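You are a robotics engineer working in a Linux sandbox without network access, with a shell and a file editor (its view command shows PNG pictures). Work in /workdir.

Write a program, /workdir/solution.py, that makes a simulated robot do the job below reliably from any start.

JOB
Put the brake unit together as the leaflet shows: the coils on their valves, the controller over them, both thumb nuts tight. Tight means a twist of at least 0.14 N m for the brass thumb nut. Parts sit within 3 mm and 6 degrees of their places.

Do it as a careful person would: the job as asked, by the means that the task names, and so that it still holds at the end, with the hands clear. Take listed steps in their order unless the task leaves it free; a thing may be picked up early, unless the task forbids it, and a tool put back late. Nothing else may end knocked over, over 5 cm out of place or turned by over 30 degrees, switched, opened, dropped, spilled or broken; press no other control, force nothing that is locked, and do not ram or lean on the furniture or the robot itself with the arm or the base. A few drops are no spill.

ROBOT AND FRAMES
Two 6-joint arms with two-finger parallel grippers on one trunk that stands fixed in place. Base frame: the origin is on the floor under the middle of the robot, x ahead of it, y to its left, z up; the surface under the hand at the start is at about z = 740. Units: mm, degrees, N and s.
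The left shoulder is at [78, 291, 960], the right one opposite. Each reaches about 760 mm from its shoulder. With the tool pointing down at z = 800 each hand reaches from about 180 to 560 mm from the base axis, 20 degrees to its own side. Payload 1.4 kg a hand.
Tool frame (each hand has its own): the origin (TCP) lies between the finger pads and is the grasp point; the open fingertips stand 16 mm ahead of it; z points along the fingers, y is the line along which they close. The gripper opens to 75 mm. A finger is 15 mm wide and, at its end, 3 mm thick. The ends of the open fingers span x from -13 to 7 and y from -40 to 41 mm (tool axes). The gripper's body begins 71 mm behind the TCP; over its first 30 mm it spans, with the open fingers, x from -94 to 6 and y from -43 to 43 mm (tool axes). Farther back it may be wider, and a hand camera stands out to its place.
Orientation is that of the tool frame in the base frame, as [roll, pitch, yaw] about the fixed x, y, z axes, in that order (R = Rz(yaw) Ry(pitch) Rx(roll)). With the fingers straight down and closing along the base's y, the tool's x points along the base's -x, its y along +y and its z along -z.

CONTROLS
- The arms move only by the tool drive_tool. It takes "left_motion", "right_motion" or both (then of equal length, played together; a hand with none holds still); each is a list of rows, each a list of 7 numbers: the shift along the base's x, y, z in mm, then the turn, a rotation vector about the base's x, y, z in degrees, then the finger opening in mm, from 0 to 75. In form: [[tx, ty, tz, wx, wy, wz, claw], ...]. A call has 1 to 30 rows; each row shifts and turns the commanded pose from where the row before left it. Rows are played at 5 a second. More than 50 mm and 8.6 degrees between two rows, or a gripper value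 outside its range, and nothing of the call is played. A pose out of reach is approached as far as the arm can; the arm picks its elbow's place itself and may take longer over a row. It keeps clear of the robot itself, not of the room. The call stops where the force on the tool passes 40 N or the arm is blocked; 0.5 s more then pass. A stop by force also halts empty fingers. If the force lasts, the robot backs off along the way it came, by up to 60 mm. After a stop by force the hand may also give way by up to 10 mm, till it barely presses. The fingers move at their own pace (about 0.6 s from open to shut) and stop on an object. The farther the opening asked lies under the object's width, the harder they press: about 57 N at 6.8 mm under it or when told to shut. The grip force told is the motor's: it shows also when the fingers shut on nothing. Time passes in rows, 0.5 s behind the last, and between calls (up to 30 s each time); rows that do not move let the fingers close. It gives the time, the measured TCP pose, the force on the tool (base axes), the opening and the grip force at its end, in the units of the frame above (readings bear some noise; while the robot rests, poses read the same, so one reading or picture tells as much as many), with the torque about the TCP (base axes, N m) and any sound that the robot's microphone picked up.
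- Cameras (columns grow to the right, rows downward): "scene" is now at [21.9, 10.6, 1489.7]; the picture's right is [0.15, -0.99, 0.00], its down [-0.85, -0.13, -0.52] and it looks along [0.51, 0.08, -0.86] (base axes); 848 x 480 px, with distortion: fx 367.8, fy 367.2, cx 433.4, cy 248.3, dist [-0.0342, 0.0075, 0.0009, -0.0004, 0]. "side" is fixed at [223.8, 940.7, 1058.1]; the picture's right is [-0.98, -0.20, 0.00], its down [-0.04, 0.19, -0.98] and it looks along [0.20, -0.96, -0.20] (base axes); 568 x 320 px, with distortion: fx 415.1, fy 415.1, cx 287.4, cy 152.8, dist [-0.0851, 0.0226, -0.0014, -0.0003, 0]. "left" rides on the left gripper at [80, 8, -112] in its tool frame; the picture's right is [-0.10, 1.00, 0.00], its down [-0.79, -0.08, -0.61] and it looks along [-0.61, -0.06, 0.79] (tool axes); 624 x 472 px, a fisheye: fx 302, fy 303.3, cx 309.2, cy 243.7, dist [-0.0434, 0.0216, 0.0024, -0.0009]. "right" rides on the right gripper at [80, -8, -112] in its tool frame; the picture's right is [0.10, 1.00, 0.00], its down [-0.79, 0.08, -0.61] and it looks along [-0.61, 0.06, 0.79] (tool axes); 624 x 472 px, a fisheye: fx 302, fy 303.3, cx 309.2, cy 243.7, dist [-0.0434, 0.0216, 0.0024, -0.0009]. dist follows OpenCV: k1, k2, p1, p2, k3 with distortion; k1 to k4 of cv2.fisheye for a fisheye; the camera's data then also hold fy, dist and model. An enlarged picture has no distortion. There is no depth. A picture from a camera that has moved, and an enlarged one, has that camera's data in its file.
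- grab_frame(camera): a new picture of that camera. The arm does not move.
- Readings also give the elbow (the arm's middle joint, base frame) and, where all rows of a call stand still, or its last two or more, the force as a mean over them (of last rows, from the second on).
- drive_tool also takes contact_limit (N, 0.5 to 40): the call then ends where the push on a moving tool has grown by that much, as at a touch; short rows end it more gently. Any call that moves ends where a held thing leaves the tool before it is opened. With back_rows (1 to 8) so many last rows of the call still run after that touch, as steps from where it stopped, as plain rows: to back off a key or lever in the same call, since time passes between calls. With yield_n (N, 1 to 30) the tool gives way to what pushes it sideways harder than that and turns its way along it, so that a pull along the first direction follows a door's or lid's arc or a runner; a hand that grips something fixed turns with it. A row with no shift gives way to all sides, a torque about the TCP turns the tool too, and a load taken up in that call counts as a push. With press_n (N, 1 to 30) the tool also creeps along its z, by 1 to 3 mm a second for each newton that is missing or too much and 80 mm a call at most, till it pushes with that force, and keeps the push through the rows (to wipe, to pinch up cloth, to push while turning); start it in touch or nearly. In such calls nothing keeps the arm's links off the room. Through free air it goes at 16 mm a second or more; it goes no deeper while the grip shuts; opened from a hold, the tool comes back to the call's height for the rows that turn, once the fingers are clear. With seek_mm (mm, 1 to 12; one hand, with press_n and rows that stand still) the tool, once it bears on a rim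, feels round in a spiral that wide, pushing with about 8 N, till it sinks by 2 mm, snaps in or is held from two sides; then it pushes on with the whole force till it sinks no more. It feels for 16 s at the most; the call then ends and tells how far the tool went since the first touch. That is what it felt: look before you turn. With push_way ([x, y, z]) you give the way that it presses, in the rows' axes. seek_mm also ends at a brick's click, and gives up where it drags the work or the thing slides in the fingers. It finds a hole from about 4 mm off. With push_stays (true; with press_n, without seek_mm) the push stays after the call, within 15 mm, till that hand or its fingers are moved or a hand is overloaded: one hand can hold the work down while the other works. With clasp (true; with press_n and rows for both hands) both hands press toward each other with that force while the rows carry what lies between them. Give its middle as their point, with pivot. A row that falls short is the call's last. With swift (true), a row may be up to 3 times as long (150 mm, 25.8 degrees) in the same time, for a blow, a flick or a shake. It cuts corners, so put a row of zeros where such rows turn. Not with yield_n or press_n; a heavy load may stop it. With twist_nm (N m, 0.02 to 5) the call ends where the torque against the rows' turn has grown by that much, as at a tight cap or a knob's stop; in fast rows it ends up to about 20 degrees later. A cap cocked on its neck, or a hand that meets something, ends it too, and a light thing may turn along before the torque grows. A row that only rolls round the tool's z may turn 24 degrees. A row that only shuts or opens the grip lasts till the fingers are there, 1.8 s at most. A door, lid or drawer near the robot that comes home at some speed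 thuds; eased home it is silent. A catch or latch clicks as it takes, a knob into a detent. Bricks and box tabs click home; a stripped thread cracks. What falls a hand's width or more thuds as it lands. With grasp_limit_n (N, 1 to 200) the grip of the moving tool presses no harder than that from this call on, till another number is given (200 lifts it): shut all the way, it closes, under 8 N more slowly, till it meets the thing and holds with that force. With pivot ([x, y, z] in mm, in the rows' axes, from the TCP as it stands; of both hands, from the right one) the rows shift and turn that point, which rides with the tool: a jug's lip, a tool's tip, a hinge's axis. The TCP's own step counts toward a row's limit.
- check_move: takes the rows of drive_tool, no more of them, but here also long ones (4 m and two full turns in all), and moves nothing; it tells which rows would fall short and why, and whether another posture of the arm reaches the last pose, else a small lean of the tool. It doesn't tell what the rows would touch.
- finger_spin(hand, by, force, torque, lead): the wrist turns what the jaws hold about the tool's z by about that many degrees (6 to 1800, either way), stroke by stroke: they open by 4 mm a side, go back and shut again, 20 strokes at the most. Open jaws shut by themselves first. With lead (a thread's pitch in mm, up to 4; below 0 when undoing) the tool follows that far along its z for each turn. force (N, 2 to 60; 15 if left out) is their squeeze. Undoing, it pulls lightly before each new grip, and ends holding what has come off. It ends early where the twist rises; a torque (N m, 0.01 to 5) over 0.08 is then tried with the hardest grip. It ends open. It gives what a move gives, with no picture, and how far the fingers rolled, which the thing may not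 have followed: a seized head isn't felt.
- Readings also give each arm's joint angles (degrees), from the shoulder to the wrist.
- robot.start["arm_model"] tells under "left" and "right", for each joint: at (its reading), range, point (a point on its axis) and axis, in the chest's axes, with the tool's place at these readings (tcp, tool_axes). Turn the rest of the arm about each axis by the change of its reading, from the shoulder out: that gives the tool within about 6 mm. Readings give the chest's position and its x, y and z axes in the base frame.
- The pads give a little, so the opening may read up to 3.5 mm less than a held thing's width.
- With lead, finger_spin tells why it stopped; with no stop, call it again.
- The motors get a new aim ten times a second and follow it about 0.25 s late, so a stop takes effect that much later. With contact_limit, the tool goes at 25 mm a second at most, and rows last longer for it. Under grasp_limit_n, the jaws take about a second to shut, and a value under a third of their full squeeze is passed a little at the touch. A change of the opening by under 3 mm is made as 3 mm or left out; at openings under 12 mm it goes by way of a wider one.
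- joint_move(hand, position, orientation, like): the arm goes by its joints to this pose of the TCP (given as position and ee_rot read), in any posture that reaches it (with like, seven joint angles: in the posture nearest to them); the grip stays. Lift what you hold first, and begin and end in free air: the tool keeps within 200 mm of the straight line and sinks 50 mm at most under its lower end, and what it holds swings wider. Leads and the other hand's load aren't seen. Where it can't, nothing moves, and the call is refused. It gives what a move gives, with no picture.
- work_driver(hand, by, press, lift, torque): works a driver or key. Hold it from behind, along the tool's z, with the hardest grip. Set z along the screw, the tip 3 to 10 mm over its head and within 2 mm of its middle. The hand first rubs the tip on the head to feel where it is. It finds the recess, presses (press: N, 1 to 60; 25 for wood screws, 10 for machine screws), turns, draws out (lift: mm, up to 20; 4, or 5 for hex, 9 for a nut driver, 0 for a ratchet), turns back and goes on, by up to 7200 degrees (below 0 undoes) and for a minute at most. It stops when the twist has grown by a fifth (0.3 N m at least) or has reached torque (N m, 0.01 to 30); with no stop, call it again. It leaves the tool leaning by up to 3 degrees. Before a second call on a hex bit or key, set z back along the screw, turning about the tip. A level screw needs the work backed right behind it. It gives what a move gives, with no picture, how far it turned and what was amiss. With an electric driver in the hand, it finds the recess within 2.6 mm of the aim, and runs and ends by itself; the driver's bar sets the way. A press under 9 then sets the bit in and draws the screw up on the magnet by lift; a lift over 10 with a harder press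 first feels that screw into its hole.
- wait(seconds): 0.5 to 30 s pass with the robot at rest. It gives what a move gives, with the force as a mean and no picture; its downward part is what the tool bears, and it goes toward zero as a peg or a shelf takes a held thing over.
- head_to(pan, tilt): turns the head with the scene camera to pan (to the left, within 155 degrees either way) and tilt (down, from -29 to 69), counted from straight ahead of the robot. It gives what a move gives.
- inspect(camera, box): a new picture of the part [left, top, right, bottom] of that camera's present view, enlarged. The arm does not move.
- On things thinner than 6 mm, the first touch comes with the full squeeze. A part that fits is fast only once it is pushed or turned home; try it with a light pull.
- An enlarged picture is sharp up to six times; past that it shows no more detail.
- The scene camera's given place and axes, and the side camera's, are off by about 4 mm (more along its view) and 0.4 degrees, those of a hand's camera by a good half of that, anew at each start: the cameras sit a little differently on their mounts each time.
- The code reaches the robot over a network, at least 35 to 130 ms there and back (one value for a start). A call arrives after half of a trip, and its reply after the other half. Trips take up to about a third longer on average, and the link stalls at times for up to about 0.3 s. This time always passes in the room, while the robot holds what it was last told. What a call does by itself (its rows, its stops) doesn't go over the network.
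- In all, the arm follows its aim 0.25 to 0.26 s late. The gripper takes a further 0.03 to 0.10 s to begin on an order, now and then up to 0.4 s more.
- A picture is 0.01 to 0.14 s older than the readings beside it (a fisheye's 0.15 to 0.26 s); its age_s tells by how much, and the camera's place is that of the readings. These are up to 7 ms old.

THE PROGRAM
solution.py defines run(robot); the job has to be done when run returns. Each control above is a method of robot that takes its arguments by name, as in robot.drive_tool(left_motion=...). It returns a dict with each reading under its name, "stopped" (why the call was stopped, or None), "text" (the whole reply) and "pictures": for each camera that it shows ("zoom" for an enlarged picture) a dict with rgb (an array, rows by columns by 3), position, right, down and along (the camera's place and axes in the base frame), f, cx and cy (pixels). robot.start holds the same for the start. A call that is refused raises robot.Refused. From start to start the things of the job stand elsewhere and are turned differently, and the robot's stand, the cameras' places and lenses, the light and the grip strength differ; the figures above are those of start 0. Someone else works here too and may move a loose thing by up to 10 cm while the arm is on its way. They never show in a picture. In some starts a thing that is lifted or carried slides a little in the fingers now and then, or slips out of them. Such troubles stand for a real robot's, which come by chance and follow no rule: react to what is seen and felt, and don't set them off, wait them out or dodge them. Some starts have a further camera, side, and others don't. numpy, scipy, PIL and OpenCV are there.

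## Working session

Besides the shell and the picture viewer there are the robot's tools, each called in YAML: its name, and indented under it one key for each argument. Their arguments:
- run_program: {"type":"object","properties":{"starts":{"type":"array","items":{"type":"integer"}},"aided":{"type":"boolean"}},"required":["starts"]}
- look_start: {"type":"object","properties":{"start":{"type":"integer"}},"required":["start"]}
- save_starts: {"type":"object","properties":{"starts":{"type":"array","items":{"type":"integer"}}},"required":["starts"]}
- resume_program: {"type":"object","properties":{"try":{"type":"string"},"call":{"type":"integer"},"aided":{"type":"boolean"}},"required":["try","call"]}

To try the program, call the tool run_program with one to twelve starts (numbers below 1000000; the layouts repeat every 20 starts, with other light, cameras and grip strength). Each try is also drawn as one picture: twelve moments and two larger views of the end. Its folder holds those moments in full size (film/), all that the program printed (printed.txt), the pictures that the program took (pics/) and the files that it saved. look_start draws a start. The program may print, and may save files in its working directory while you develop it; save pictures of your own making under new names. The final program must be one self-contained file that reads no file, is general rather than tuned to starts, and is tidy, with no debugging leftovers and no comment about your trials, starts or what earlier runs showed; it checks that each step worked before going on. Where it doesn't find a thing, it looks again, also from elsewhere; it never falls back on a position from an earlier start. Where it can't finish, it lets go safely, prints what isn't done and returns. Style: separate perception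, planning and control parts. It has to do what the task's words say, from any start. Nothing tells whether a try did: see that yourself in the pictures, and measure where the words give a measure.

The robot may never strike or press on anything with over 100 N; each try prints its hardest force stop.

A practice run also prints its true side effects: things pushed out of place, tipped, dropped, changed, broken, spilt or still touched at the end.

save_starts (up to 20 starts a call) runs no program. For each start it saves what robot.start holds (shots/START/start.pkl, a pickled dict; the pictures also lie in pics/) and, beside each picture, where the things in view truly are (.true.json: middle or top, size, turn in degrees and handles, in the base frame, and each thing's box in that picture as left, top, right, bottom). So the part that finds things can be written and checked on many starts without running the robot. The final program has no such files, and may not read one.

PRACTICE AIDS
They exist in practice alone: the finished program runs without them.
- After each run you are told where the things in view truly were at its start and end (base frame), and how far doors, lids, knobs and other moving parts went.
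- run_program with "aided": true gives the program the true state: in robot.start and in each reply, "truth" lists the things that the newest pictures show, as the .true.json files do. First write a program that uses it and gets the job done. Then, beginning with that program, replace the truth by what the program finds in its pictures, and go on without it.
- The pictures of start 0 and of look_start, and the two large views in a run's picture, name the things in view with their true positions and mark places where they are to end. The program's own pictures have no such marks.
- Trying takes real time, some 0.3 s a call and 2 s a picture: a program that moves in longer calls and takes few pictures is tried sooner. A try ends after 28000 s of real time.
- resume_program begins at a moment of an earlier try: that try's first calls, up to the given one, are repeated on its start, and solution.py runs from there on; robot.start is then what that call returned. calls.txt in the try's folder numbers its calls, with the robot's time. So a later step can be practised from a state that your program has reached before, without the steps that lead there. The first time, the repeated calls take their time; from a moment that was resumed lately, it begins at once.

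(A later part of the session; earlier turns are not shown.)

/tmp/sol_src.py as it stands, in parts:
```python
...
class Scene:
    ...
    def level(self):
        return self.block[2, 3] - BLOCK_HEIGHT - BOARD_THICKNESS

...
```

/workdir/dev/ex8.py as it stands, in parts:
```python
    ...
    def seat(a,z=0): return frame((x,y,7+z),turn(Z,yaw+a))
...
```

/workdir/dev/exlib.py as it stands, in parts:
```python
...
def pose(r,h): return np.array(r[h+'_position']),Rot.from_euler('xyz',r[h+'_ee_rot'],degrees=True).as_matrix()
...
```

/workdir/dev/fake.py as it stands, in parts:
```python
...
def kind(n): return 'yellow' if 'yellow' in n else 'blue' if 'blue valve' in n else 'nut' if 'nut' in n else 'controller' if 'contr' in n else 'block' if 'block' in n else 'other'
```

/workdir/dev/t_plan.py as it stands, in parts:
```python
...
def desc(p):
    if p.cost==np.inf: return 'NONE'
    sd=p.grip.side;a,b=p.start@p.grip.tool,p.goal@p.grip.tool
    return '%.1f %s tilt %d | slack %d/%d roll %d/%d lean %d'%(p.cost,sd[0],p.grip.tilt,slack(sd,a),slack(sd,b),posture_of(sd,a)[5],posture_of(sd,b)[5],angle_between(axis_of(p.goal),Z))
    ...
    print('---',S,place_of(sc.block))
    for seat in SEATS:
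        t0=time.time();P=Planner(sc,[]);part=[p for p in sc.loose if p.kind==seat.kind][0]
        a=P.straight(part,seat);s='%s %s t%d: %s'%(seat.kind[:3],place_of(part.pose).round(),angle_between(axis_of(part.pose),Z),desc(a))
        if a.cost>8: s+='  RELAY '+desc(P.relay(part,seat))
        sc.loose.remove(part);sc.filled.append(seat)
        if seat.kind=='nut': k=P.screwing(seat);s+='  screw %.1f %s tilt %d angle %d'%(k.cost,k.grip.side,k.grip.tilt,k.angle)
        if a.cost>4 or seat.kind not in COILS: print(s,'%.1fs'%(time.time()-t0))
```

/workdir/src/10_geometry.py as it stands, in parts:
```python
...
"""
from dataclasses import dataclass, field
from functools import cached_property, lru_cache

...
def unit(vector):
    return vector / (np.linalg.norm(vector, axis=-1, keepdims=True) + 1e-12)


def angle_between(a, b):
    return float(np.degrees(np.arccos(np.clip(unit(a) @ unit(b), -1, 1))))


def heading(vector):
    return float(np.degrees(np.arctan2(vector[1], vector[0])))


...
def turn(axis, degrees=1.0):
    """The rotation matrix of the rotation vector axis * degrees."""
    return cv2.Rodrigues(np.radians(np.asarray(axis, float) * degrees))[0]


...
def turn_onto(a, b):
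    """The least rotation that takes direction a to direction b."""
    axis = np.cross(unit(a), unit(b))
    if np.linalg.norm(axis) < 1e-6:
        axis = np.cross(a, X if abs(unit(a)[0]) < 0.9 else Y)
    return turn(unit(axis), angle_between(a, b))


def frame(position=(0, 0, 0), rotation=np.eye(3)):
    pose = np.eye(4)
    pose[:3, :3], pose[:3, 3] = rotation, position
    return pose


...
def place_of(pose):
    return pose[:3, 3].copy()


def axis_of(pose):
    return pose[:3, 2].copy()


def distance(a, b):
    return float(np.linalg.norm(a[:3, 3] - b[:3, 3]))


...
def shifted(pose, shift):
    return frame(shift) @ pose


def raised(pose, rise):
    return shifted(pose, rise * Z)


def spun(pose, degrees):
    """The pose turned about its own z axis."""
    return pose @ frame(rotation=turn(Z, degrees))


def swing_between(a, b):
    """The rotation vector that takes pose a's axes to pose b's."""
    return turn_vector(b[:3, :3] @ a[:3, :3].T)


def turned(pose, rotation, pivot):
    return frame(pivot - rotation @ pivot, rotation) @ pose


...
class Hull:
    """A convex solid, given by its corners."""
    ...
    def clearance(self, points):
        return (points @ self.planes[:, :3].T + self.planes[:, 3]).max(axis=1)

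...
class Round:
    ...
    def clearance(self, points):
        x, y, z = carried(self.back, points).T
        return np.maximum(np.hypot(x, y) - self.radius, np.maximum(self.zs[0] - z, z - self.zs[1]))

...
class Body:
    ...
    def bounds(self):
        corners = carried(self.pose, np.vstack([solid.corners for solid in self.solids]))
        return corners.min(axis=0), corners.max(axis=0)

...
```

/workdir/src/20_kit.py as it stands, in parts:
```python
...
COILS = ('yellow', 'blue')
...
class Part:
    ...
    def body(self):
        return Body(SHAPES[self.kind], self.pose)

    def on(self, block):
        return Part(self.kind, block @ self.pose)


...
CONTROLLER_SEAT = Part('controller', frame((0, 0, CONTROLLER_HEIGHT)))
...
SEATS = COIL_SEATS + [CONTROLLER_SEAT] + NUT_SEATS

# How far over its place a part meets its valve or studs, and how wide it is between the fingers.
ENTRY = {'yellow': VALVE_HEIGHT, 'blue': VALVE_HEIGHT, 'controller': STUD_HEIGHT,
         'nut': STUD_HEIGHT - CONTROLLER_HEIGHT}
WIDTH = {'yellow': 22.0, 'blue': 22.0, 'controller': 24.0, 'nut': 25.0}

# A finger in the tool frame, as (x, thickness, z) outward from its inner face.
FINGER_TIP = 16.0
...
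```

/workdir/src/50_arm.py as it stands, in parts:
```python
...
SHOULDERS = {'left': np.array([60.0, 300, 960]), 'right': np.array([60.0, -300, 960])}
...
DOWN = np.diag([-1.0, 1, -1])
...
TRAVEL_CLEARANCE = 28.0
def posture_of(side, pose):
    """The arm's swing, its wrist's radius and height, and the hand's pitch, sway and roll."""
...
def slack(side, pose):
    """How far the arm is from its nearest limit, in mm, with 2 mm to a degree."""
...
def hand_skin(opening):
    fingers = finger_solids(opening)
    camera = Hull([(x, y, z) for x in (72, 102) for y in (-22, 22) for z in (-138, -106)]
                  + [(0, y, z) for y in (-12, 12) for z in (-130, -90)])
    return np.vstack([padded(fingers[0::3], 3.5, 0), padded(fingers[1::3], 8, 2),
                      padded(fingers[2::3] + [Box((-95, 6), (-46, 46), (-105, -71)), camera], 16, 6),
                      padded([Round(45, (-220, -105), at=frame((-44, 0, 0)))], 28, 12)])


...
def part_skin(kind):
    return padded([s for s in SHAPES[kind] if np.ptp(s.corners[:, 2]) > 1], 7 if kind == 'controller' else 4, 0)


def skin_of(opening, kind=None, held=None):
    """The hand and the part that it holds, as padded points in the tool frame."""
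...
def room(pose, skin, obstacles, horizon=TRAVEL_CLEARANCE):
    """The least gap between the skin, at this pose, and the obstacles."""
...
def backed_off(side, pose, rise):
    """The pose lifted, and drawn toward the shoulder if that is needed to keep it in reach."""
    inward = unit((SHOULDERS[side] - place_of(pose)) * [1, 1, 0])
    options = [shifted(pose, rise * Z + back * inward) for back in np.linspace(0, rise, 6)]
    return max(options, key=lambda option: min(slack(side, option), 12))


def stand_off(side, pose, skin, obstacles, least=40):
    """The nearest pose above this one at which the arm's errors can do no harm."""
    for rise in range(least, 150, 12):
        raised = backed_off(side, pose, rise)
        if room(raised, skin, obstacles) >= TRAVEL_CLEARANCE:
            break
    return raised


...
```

```bash
cd /workdir && python3 - <<'E'
p='/workdir/src/50_arm.py';s=open(p).read()
s=s.replace("""    camera = Hull([(x, y, z) for x in (72, 102) for y in (-22, 22) for z in (-138, -106)]
                  + [(0, y, z) for y in (-12, 12) for z in (-130, -90)])
""","""    camera = Hull([(x, y, z) for x, z in ((103, -125), (89, -107), (85, -139), (71, -121)) for y in (-21, 21)]
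                  + [(0, y, z) for y in (-12, 12) for z in (-130, -90)])
""")
s=s.replace("""    options = [shifted(pose, rise * Z + back * inward)""","""    options = [shifted(pose, rise * Z + back * inward)""")
s=s.replace("""        raised = backed_off(side, pose, rise)
        if room(raised, skin, obstacles) >= TRAVEL_CLEARANCE:
            break
    return raised""","""        above = backed_off(side, pose, rise)
        if room(above, skin, obstacles) >= TRAVEL_CLEARANCE:
            break
    return above""")
open(p,'w').write(s)
p='/workdir/src/20_kit.py';s=open(p).read()
s=s.replace("""# How far over its place a part meets its valve or studs, and how wide it is between the fingers.""","# How far over its place a part meets its valve or studs.")
s=s.replace("""WIDTH = {'yellow': 22.0, 'blue': 22.0, 'controller': 24.0, 'nut': 25.0}
""","")
open(p,'w').write(s)
E
cat > src/60_moves.py <<'E'
# =============================================================================
# Planning: grips, transfers and screwing strokes
# =============================================================================

PAD = np.array([-1.0, 0, 11.5])  # the point of the pads that is to lie on a round part's axis
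FINGER_PLAY = 9.0
SEATING_TILTS = (-24, 48)
RELAY_COST = 10.0


@dataclass(eq=False)
class Grip:
    """A way to hold a part: the hand, its lean from the part's axis, and the tool's pose in the part's frame."""
    kind: str
    side: str
    tilt: float
    tool: np.ndarray
    width: float
    cost: float = 0.0

    @property
    def opening(self):
        return self.width + 2 * FINGER_PLAY

    @property
    def release(self):
        """The opening that lets go of the part on its seat."""
        return self.width + 8 if self.kind in COILS else self.opening


@lru_cache
def grips(kind):
    """The fingers close across a round part's axis. The controller is taken by its connector."""
    found = []
    for side, tilt in product(SHOULDERS, range(-24, 61, 6) if kind == 'controller' else range(-174, 180, 6)):
        rotation, lean = turn(Y, -tilt) @ DOWN, np.radians(tilt)
        if kind == 'controller':
            tool = frame((2.5 + 6 * abs(np.sin(lean))) * Z - rotation @ [-1, 0, FINGER_TIP], rotation)
            found += [Grip(kind, side, tilt, frame(rotation=turn(Z, yaw)) @ tool, 24) for yaw in (90, -90)]
            found += [Grip(kind, side, tilt, frame(-2 * Y, turn(Z, yaw)) @ tool, 48, cost=3) for yaw in (0, 180)]
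        else:
            height, width = (3, 25) if kind == 'nut' else (2, 22)
            found.append(Grip(kind, side, tilt, frame(height * np.cos(lean) * Z - rotation @ PAD, rotation), width))
    return found


def levelled(pose):
    """A round part's pose, spun so that its y axis is level."""
    axis = axis_of(pose)
    y = unit(np.cross(Z, axis)) if abs(axis[2]) < 0.9999 else Y
    return frame(place_of(pose), np.column_stack([np.cross(y, axis), y, axis]))


def look_alikes(kind, pose, step=15):
    """The poses that leave the part as it is."""
    pose_list = [pose] if kind == 'controller' else [levelled(pose)]
    return pose_list + [spun(pose_list[0], angle) for angle in range(step, 360, step) if kind != 'controller']


def cheapest(options, further_cost):
    """Of (cost, option) pairs, the cheapest once the further cost, never below zero, is added."""
    best = (np.inf, None)
    for cost, option in sorted(options, key=lambda pair: pair[0]):
        if cost >= best[0]:
            break
        best = min(best, (cost + further_cost(option), option), key=lambda pair: pair[0])
    return best


def reach_cost(side, pose, rise):
    """How awkward the arm is at this pose and just over it."""
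    if axis_of(pose)[2] > -0.45:
        return np.inf
    spare = min(slack(side, pose), slack(side, raised(pose, rise)))
    if spare < 4:
        return np.inf
    *_, sway, roll = posture_of(side, pose)
    return (max(0.0, 40 - spare) / 16) ** 2 + (roll / 100) ** 2 + (sway / 45) ** 2


def room_cost(pose, skin, obstacles, rises=(0, 12, 30)):
    """How tight it is for the hand to come down to this pose."""
    least = np.inf
    for rise in rises:
        least = min(least, room(raised(pose, rise), skin, obstacles, 10) - min(rise / 6, 2))
        if least < -1:
            return np.inf
    return (max(0.0, 6 - least) / 3) ** 2


@dataclass
class Transfer:
    """A part is taken in the pose `start` and set down in the pose `goal`, on a seat or on the table."""
    cost: float = np.inf
    part: Part = None
    grip: Grip = None
    start: np.ndarray = None
    goal: np.ndarray = None
    seat: Part = None


@dataclass
class Stroke:
    """A nut is turned clockwise by `angle`, from the pose `start` on."""
    cost: float = np.inf
    grip: Grip = None
    start: np.ndarray = None
    angle: float = 0.0


def best_of(plans, default=None):
    return min(plans, key=lambda plan: plan.cost, default=default)


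class Planner:
    """Chooses the next move in a scene. Tool poses near those that went wrong before cost more."""

    def __init__(self, scene, mishaps):
        self.scene, self.mishaps = scene, mishaps
        self.seatings, self.sequels = {}, {}

    def pose_cost(self, side, tool, rise=20):
        cost = reach_cost(side, tool, rise)
        return cost + 3 * sum(side == other and distance(tool, pose) < 40 and np.linalg.norm(
            swing_between(tool, pose)) < 20 for other, pose in self.mishaps if cost < np.inf)

    def taking(self, part, grip, pose):
        """The best look-alike of the part's pose to take it in, with its cost."""
        skin, obstacles = skin_of(grip.opening), self.scene.obstacles(part)
        options = [(grip.cost + self.pose_cost(grip.side, alike @ grip.tool), alike)
                   for alike in look_alikes(part.kind, pose)]
        return cheapest(options, lambda alike: room_cost(alike @ grip.tool, skin, obstacles))

    def seating(self, part, grip, seat):
        """The best look-alike of the seat's pose to bring the part to, with its cost."""
        if part.kind == 'nut':
            stroke = self.stroke(grip, seat, part)
            return stroke.cost - 3, stroke.start
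        lowest = 0 if part.kind == 'controller' else 12
        skin, obstacles = skin_of(grip.release), self.scene.obstacles(part)
        options = [(self.pose_cost(grip.side, alike @ grip.tool, ENTRY[part.kind] + 10), alike)
                   for alike in look_alikes(part.kind, seat.on(self.scene.block).pose)]
        cost, goal = cheapest(options, lambda alike: room_cost(raised(alike @ grip.tool, lowest), skin, obstacles))
        return cost + ((grip.tilt - 15) / 30) ** 2, goal

    def stroke(self, grip, seat, *without):
        """The best stroke on this seat's nut."""
        skin, obstacles = skin_of(grip.opening), self.scene.obstacles(seat, *without)
        poses = look_alikes('nut', seat.on(self.scene.block).pose, 10)[::-1]
        costs = np.array([self.pose_cost(grip.side, pose @ grip.tool) for pose in poses])
        for i in np.nonzero(costs < np.inf)[0]:
            costs[i] += room_cost(poses[i] @ grip.tool, skin, obstacles, (0,)) / 2
        return best_of(Stroke(np.roll(costs, -i)[:steps + 1].max() + 36 / steps + (grip.tilt / 40) ** 2,
                              grip, pose, 10 * steps) for i, pose in enumerate(poses) for steps in (4, 6, 8, 10, 12))

    def screwing(self, seat):
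        return best_of(self.stroke(grip, seat) for grip in grips('nut') if -12 <= grip.tilt <= 42)

    def straight(self, part, seat, pose):
        """The best transfer of the part from this pose to the seat."""
        best = Transfer()
        for grip in grips(part.kind):
            if SEATING_TILTS[0] <= grip.tilt <= SEATING_TILTS[1]:
                cost, start = self.taking(part, grip, pose)
                if cost < best.cost:
                    if (grip, seat) not in self.seatings:
                        self.seatings[grip, seat] = self.seating(part, grip, seat)
                    more, goal = self.seatings[grip, seat]
                    best = best_of([best, Transfer(cost + more, part, grip, start, goal, seat)])
        return best

    def free_spots(self, part, side):
        """A few bare places of the table, before this arm, with room for the part and the fingers."""
        obstacles = [body for body in self.scene.obstacles(part) if body.bounds[1][2] > self.scene.level + 1]
        points = np.array([(x, y, self.scene.level) for x in (285, 315, 345) for y in range(-280, 281, 35)])
        gaps = np.min([body.clearance(points + 3 * Z, 100) for body in obstacles], axis=0)
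        points = points[gaps > min(75 if part.kind == 'controller' else 45, gaps.max() - 5)]
        return sorted(points, key=lambda point: abs(point[1] - SHOULDERS[side][1] / 4) + abs(point[0] - 330))[:8]

    def setting_down(self, part, grip):
        """The best pose on the table from which the part will come to rest, with its cost.

        A round part that is set down leaning rights itself. If it can't be stood up, it is laid down.
        """
        if part.kind == 'controller':
            tilts = [(0.0, 0)]
        else:
            tilts = [((lean / 16) ** 2, lean) for lean in range(-24, 25, 6)]
            tilts += [(RELAY_COST + (lean / 8) ** 2, sign * (90 + lean)) for sign in (-1, 1) for lean in (-18, -9, 0, 9, 18)]
        skin, obstacles = skin_of(grip.opening), self.scene.obstacles(part)
        spots, options = self.free_spots(part, grip.side), []
        for (cost, tilt), yaw in product(tilts, range(0, 360, 30)):
            rotation = turn(Z, yaw) @ turn(Y, tilt)
            if (rotation @ axis_of(grip.tool))[2] < -0.5:
                foot = -(part_skin(part.kind)[:, :3] @ rotation[2]).min() * Z
                poses = [frame(spot + foot, rotation) for spot in spots]
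                options += [(cost + self.pose_cost(grip.side, pose @ grip.tool), pose) for pose in poses]

        def further_cost(pose):
            cost = room_cost(pose @ grip.tool, skin, obstacles)
            if part.kind == 'controller' and cost < np.inf:
                cost += room_cost(raised(pose, 8), part_skin(part.kind), obstacles, (0,))
                if pose.tobytes() not in self.sequels:
                    self.sequels[pose.tobytes()] = min(self.straight(part, CONTROLLER_SEAT, pose).cost, 20)
                cost += self.sequels[pose.tobytes()]
            return cost
        return cheapest(options, further_cost)

    def relay(self, part):
        """The best transfer of the part to a place on the table from which it is easier to fit."""
        best = Transfer()
        takings = [(*self.taking(part, grip, part.pose), grip) for grip in grips(part.kind)]
        for cost, start, grip in sorted(takings, key=lambda taking: taking[0]):
            if cost + RELAY_COST < best.cost:
                more, goal = self.setting_down(part, grip)
                best = best_of([best, Transfer(cost + more + RELAY_COST, part, grip, start, goal)])
        return best

    def toward(self, seat):
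        """The best transfer that brings a part to the seat or nearer to it."""
        parts = [part for part in self.scene.loose if part.kind == seat.kind]
        best = best_of((self.straight(part, seat, part.pose) for part in parts), Transfer())
        return best if best.cost < RELAY_COST else best_of([best] + [self.relay(part) for part in parts])

    def next_transfer(self, seat):
        """Like `toward`, but a loose part that is in the way is first put aside."""
        best = self.toward(seat)
        wanted = [part for part in self.scene.loose if part.kind == seat.kind]
        for other in self.scene.loose if best.cost == np.inf else []:
            if other not in wanted and any(distance(other.pose, part.pose) < 250 for part in wanted):
                cleared = replace(self.scene, loose=[part for part in self.scene.loose if part is not other])
                if Planner(cleared, self.mishaps).toward(seat).cost < np.inf:
                    best = best_of([best, self.relay(other)])
        return best


E
sed -i 's/^from dataclasses import dataclass, field/from dataclasses import dataclass, replace/; s/^from functools import cached_property, lru_cache/from functools import cached_property, lru_cache\nfrom itertools import product/' src/10_geometry.py
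python3 - <<'E'
p='/workdir/dev/t_plan.py';s=open(p).read()
s=s[:s.index("    for seat in SEATS:")]+'''    for seat in SEATS:
      for n in range(4):
        t0=time.time();P=Planner(sc,[]);a=P.next_transfer(seat);part=a.part
        if a.cost==np.inf: print('NONE',seat.kind);sc.filled.append(seat);break
        s='%s %s t%d: %s w%d'%(part.kind[:3],place_of(part.pose).round(),angle_between(axis_of(part.pose),Z),desc(a),a.grip.width)
        sc.loose.remove(part)
        if a.seat is None:
            ax=axis_of(a.goal);ax=Z if ax[2]>0.7 else unit(ax*[1,1,0]);g=turned(a.goal,turn_onto(axis_of(a.goal),ax),place_of(a.goal));sc.loose.append(Part(part.kind,g))
            print('RELAY',s,'to',place_of(g).round(),'%.0f'%heading(g[:,0]),'%.1fs'%(time.time()-t0));continue
        sc.filled.append(seat)
        if a.cost>5 or seat.kind=='controller' or n: print(s,'%.1fs'%(time.time()-t0))
        break
'''
open(p,'w').write(s)
E
python3 dev/t_plan.py
```

```text
--- 41 [495.89 111.77 798.48]
RELAY con [622. -64. 784.] t7: 15.8 l tilt 60 | slack 31/40 roll 17/-38 lean 0 w48 to [315.   0. 776.] 90 1.4s
con [315.   0. 776.] t0: 1.0 l tilt 18 | slack 108/55 roll 49/-67 lean 0 w24 0.1s
--- 42 [500.79 106.94 787.55]
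RELAY blu [378. 351. 745.] t89: 14.5 l tilt -54 | slack 21/48 roll -18/25 lean 24 w22 to [285. 105. 748.] 0 1.2s
blu [285. 105. 748.] t0: 0.2 l tilt 12 | slack 59/82 roll -18/-37 lean 0 w22 0.3s
con [598. -54. 773.] t0: 5.1 r tilt 48 | slack 103/46 roll 5/-39 lean 0 w48 0.0s
--- 43 [494.29 -93.25 790.5 ]
RELAY con [ 624. -302.  775.] t6: 13.3 r tilt 36 | slack 55/43 roll 6/14 lean 0 w24 to [315. -35. 769.] 150 2.0s
con [315. -35. 769.] t0: 3.2 r tilt -12 | slack 48/22 roll 11/-106 lean 0 w24 0.1s
nut [ 482. -337.  751.] t0: 5.3 r tilt 30 | slack 83/40 roll 5/51 lean 0 w25 0.6s
--- 44 [496.92 -31.22 797.89]
RELAY yel [374. 149. 755.] t90: 13.0 r tilt -42 | slack 75/52 roll -53/31 lean 12 w22 to [ 285. -105.  757.] 90 1.7s
yel [ 285. -105.  757.] t0: 1.0 r tilt 24 | slack 34/36 roll 19/26 lean 0 w22 0.2s
RELAY con [ 556. -197.  783.] t0: 12.9 r tilt 18 | slack 56/45 roll 28/-95 lean 0 w24 to [ 315. -140.  776.] 30 4.1s
con [ 315. -140.  776.] t0: 1.7 l tilt 42 | slack 104/54 roll 0/-52 lean 0 w24 0.1s
nut [ 349. -229.  751.] t0: 5.4 l tilt 36 | slack 43/43 roll -8/51 lean 0 w25 0.6s
--- 45 [482.09  15.28 793.8 ]
con [ 586. -131.  779.] t0: 1.3 r tilt 36 | slack 91/59 roll -9/54 lean 0 w24 0.0s
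--- 46 [497.07 -85.08 795.  ]
RELAY blu [642.  92. 752.] t89: 22.0 l tilt 132 | slack 51/40 roll 16/12 lean 90 w22 to [345.  35. 752.] -30 0.3s
RELAY blu [345.  35. 752.] t90: 13.6 l tilt 78 | slack 46/39 roll 10/-45 lean 24 w22 to [315.  35. 756.] -90 2.3s
blu [315.  35. 756.] t0: 0.1 r tilt 12 | slack 114/49 roll 7/28 lean 0 w22 0.3s
con [ 577. -297.  780.] t0: 1.6 r tilt 24 | slack 37/57 roll 67/65 lean 0 w24 0.1s
--- 47 [495.81   4.82 804.52]
RELAY yel [447. 311. 762.] t89: 11.7 l tilt 60 | slack 79/43 roll 68/-12 lean 12 w22 to [345.   0. 764.] -60 1.6s
yel [345.   0. 764.] t0: 0.6 r tilt 30 | slack 79/41 roll -1/22 lean 0 w22 0.3s
RELAY con [ 508. -175.  790.] t0: 11.7 r tilt 6 | slack 51/88 roll -44/3 lean 0 w24 to [285.  35. 783.] -30 6.7s
blu [664. -59. 762.] t0: 2.1 r tilt 48 | slack 43/116 roll -5/18 lean 0 w22 0.1s
con [285.  35. 783.] t0: 1.5 r tilt 36 | slack 61/49 roll 3/56 lean 0 w24 0.1s
--- 48 [490.07   8.14 786.67]
con [ 621. -167.  772.] t6: 1.4 r tilt 36 | slack 38/57 roll -15/55 lean 0 w24 0.0s
--- 49 [493.68 -34.21 797.96]
RELAY blu [371.  54. 755.] t89: 12.5 l tilt -42 | slack 52/52 roll 38/-31 lean 12 w22 to [285. 105. 757.] -90 2.3s
blu [285. 105. 757.] t0: 0.1 r tilt 18 | slack 106/49 roll 0/24 lean 0 w22 0.3s
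con [ 594. -208.  783.] t0: 7.1 r tilt 42 | slack 23/124 roll 76/-29 lean 0 w48 0.0s
nut [ 318. -188.  751.] t0: 5.1 l tilt 30 | slack 71/40 roll 1/40 lean 0 w25 0.6s
--- 50 [494.62   8.33 801.8 ]
con [ 547. -151.  787.] t0: 2.1 r tilt 36 | slack 97/49 roll 46/56 lean 0 w24 0.1s
RELAY nut [ 390. -265.  759.] t50: 10.7 r tilt -24 | slack 43/54 roll -2/-5 lean 6 w25 to [ 315. -105.  755.] 30 1.1s
nut [ 315. -105.  755.] t0: 1.4 r tilt 12 | slack 72/37 roll -7/56 lean 0 w25 0.6s
```

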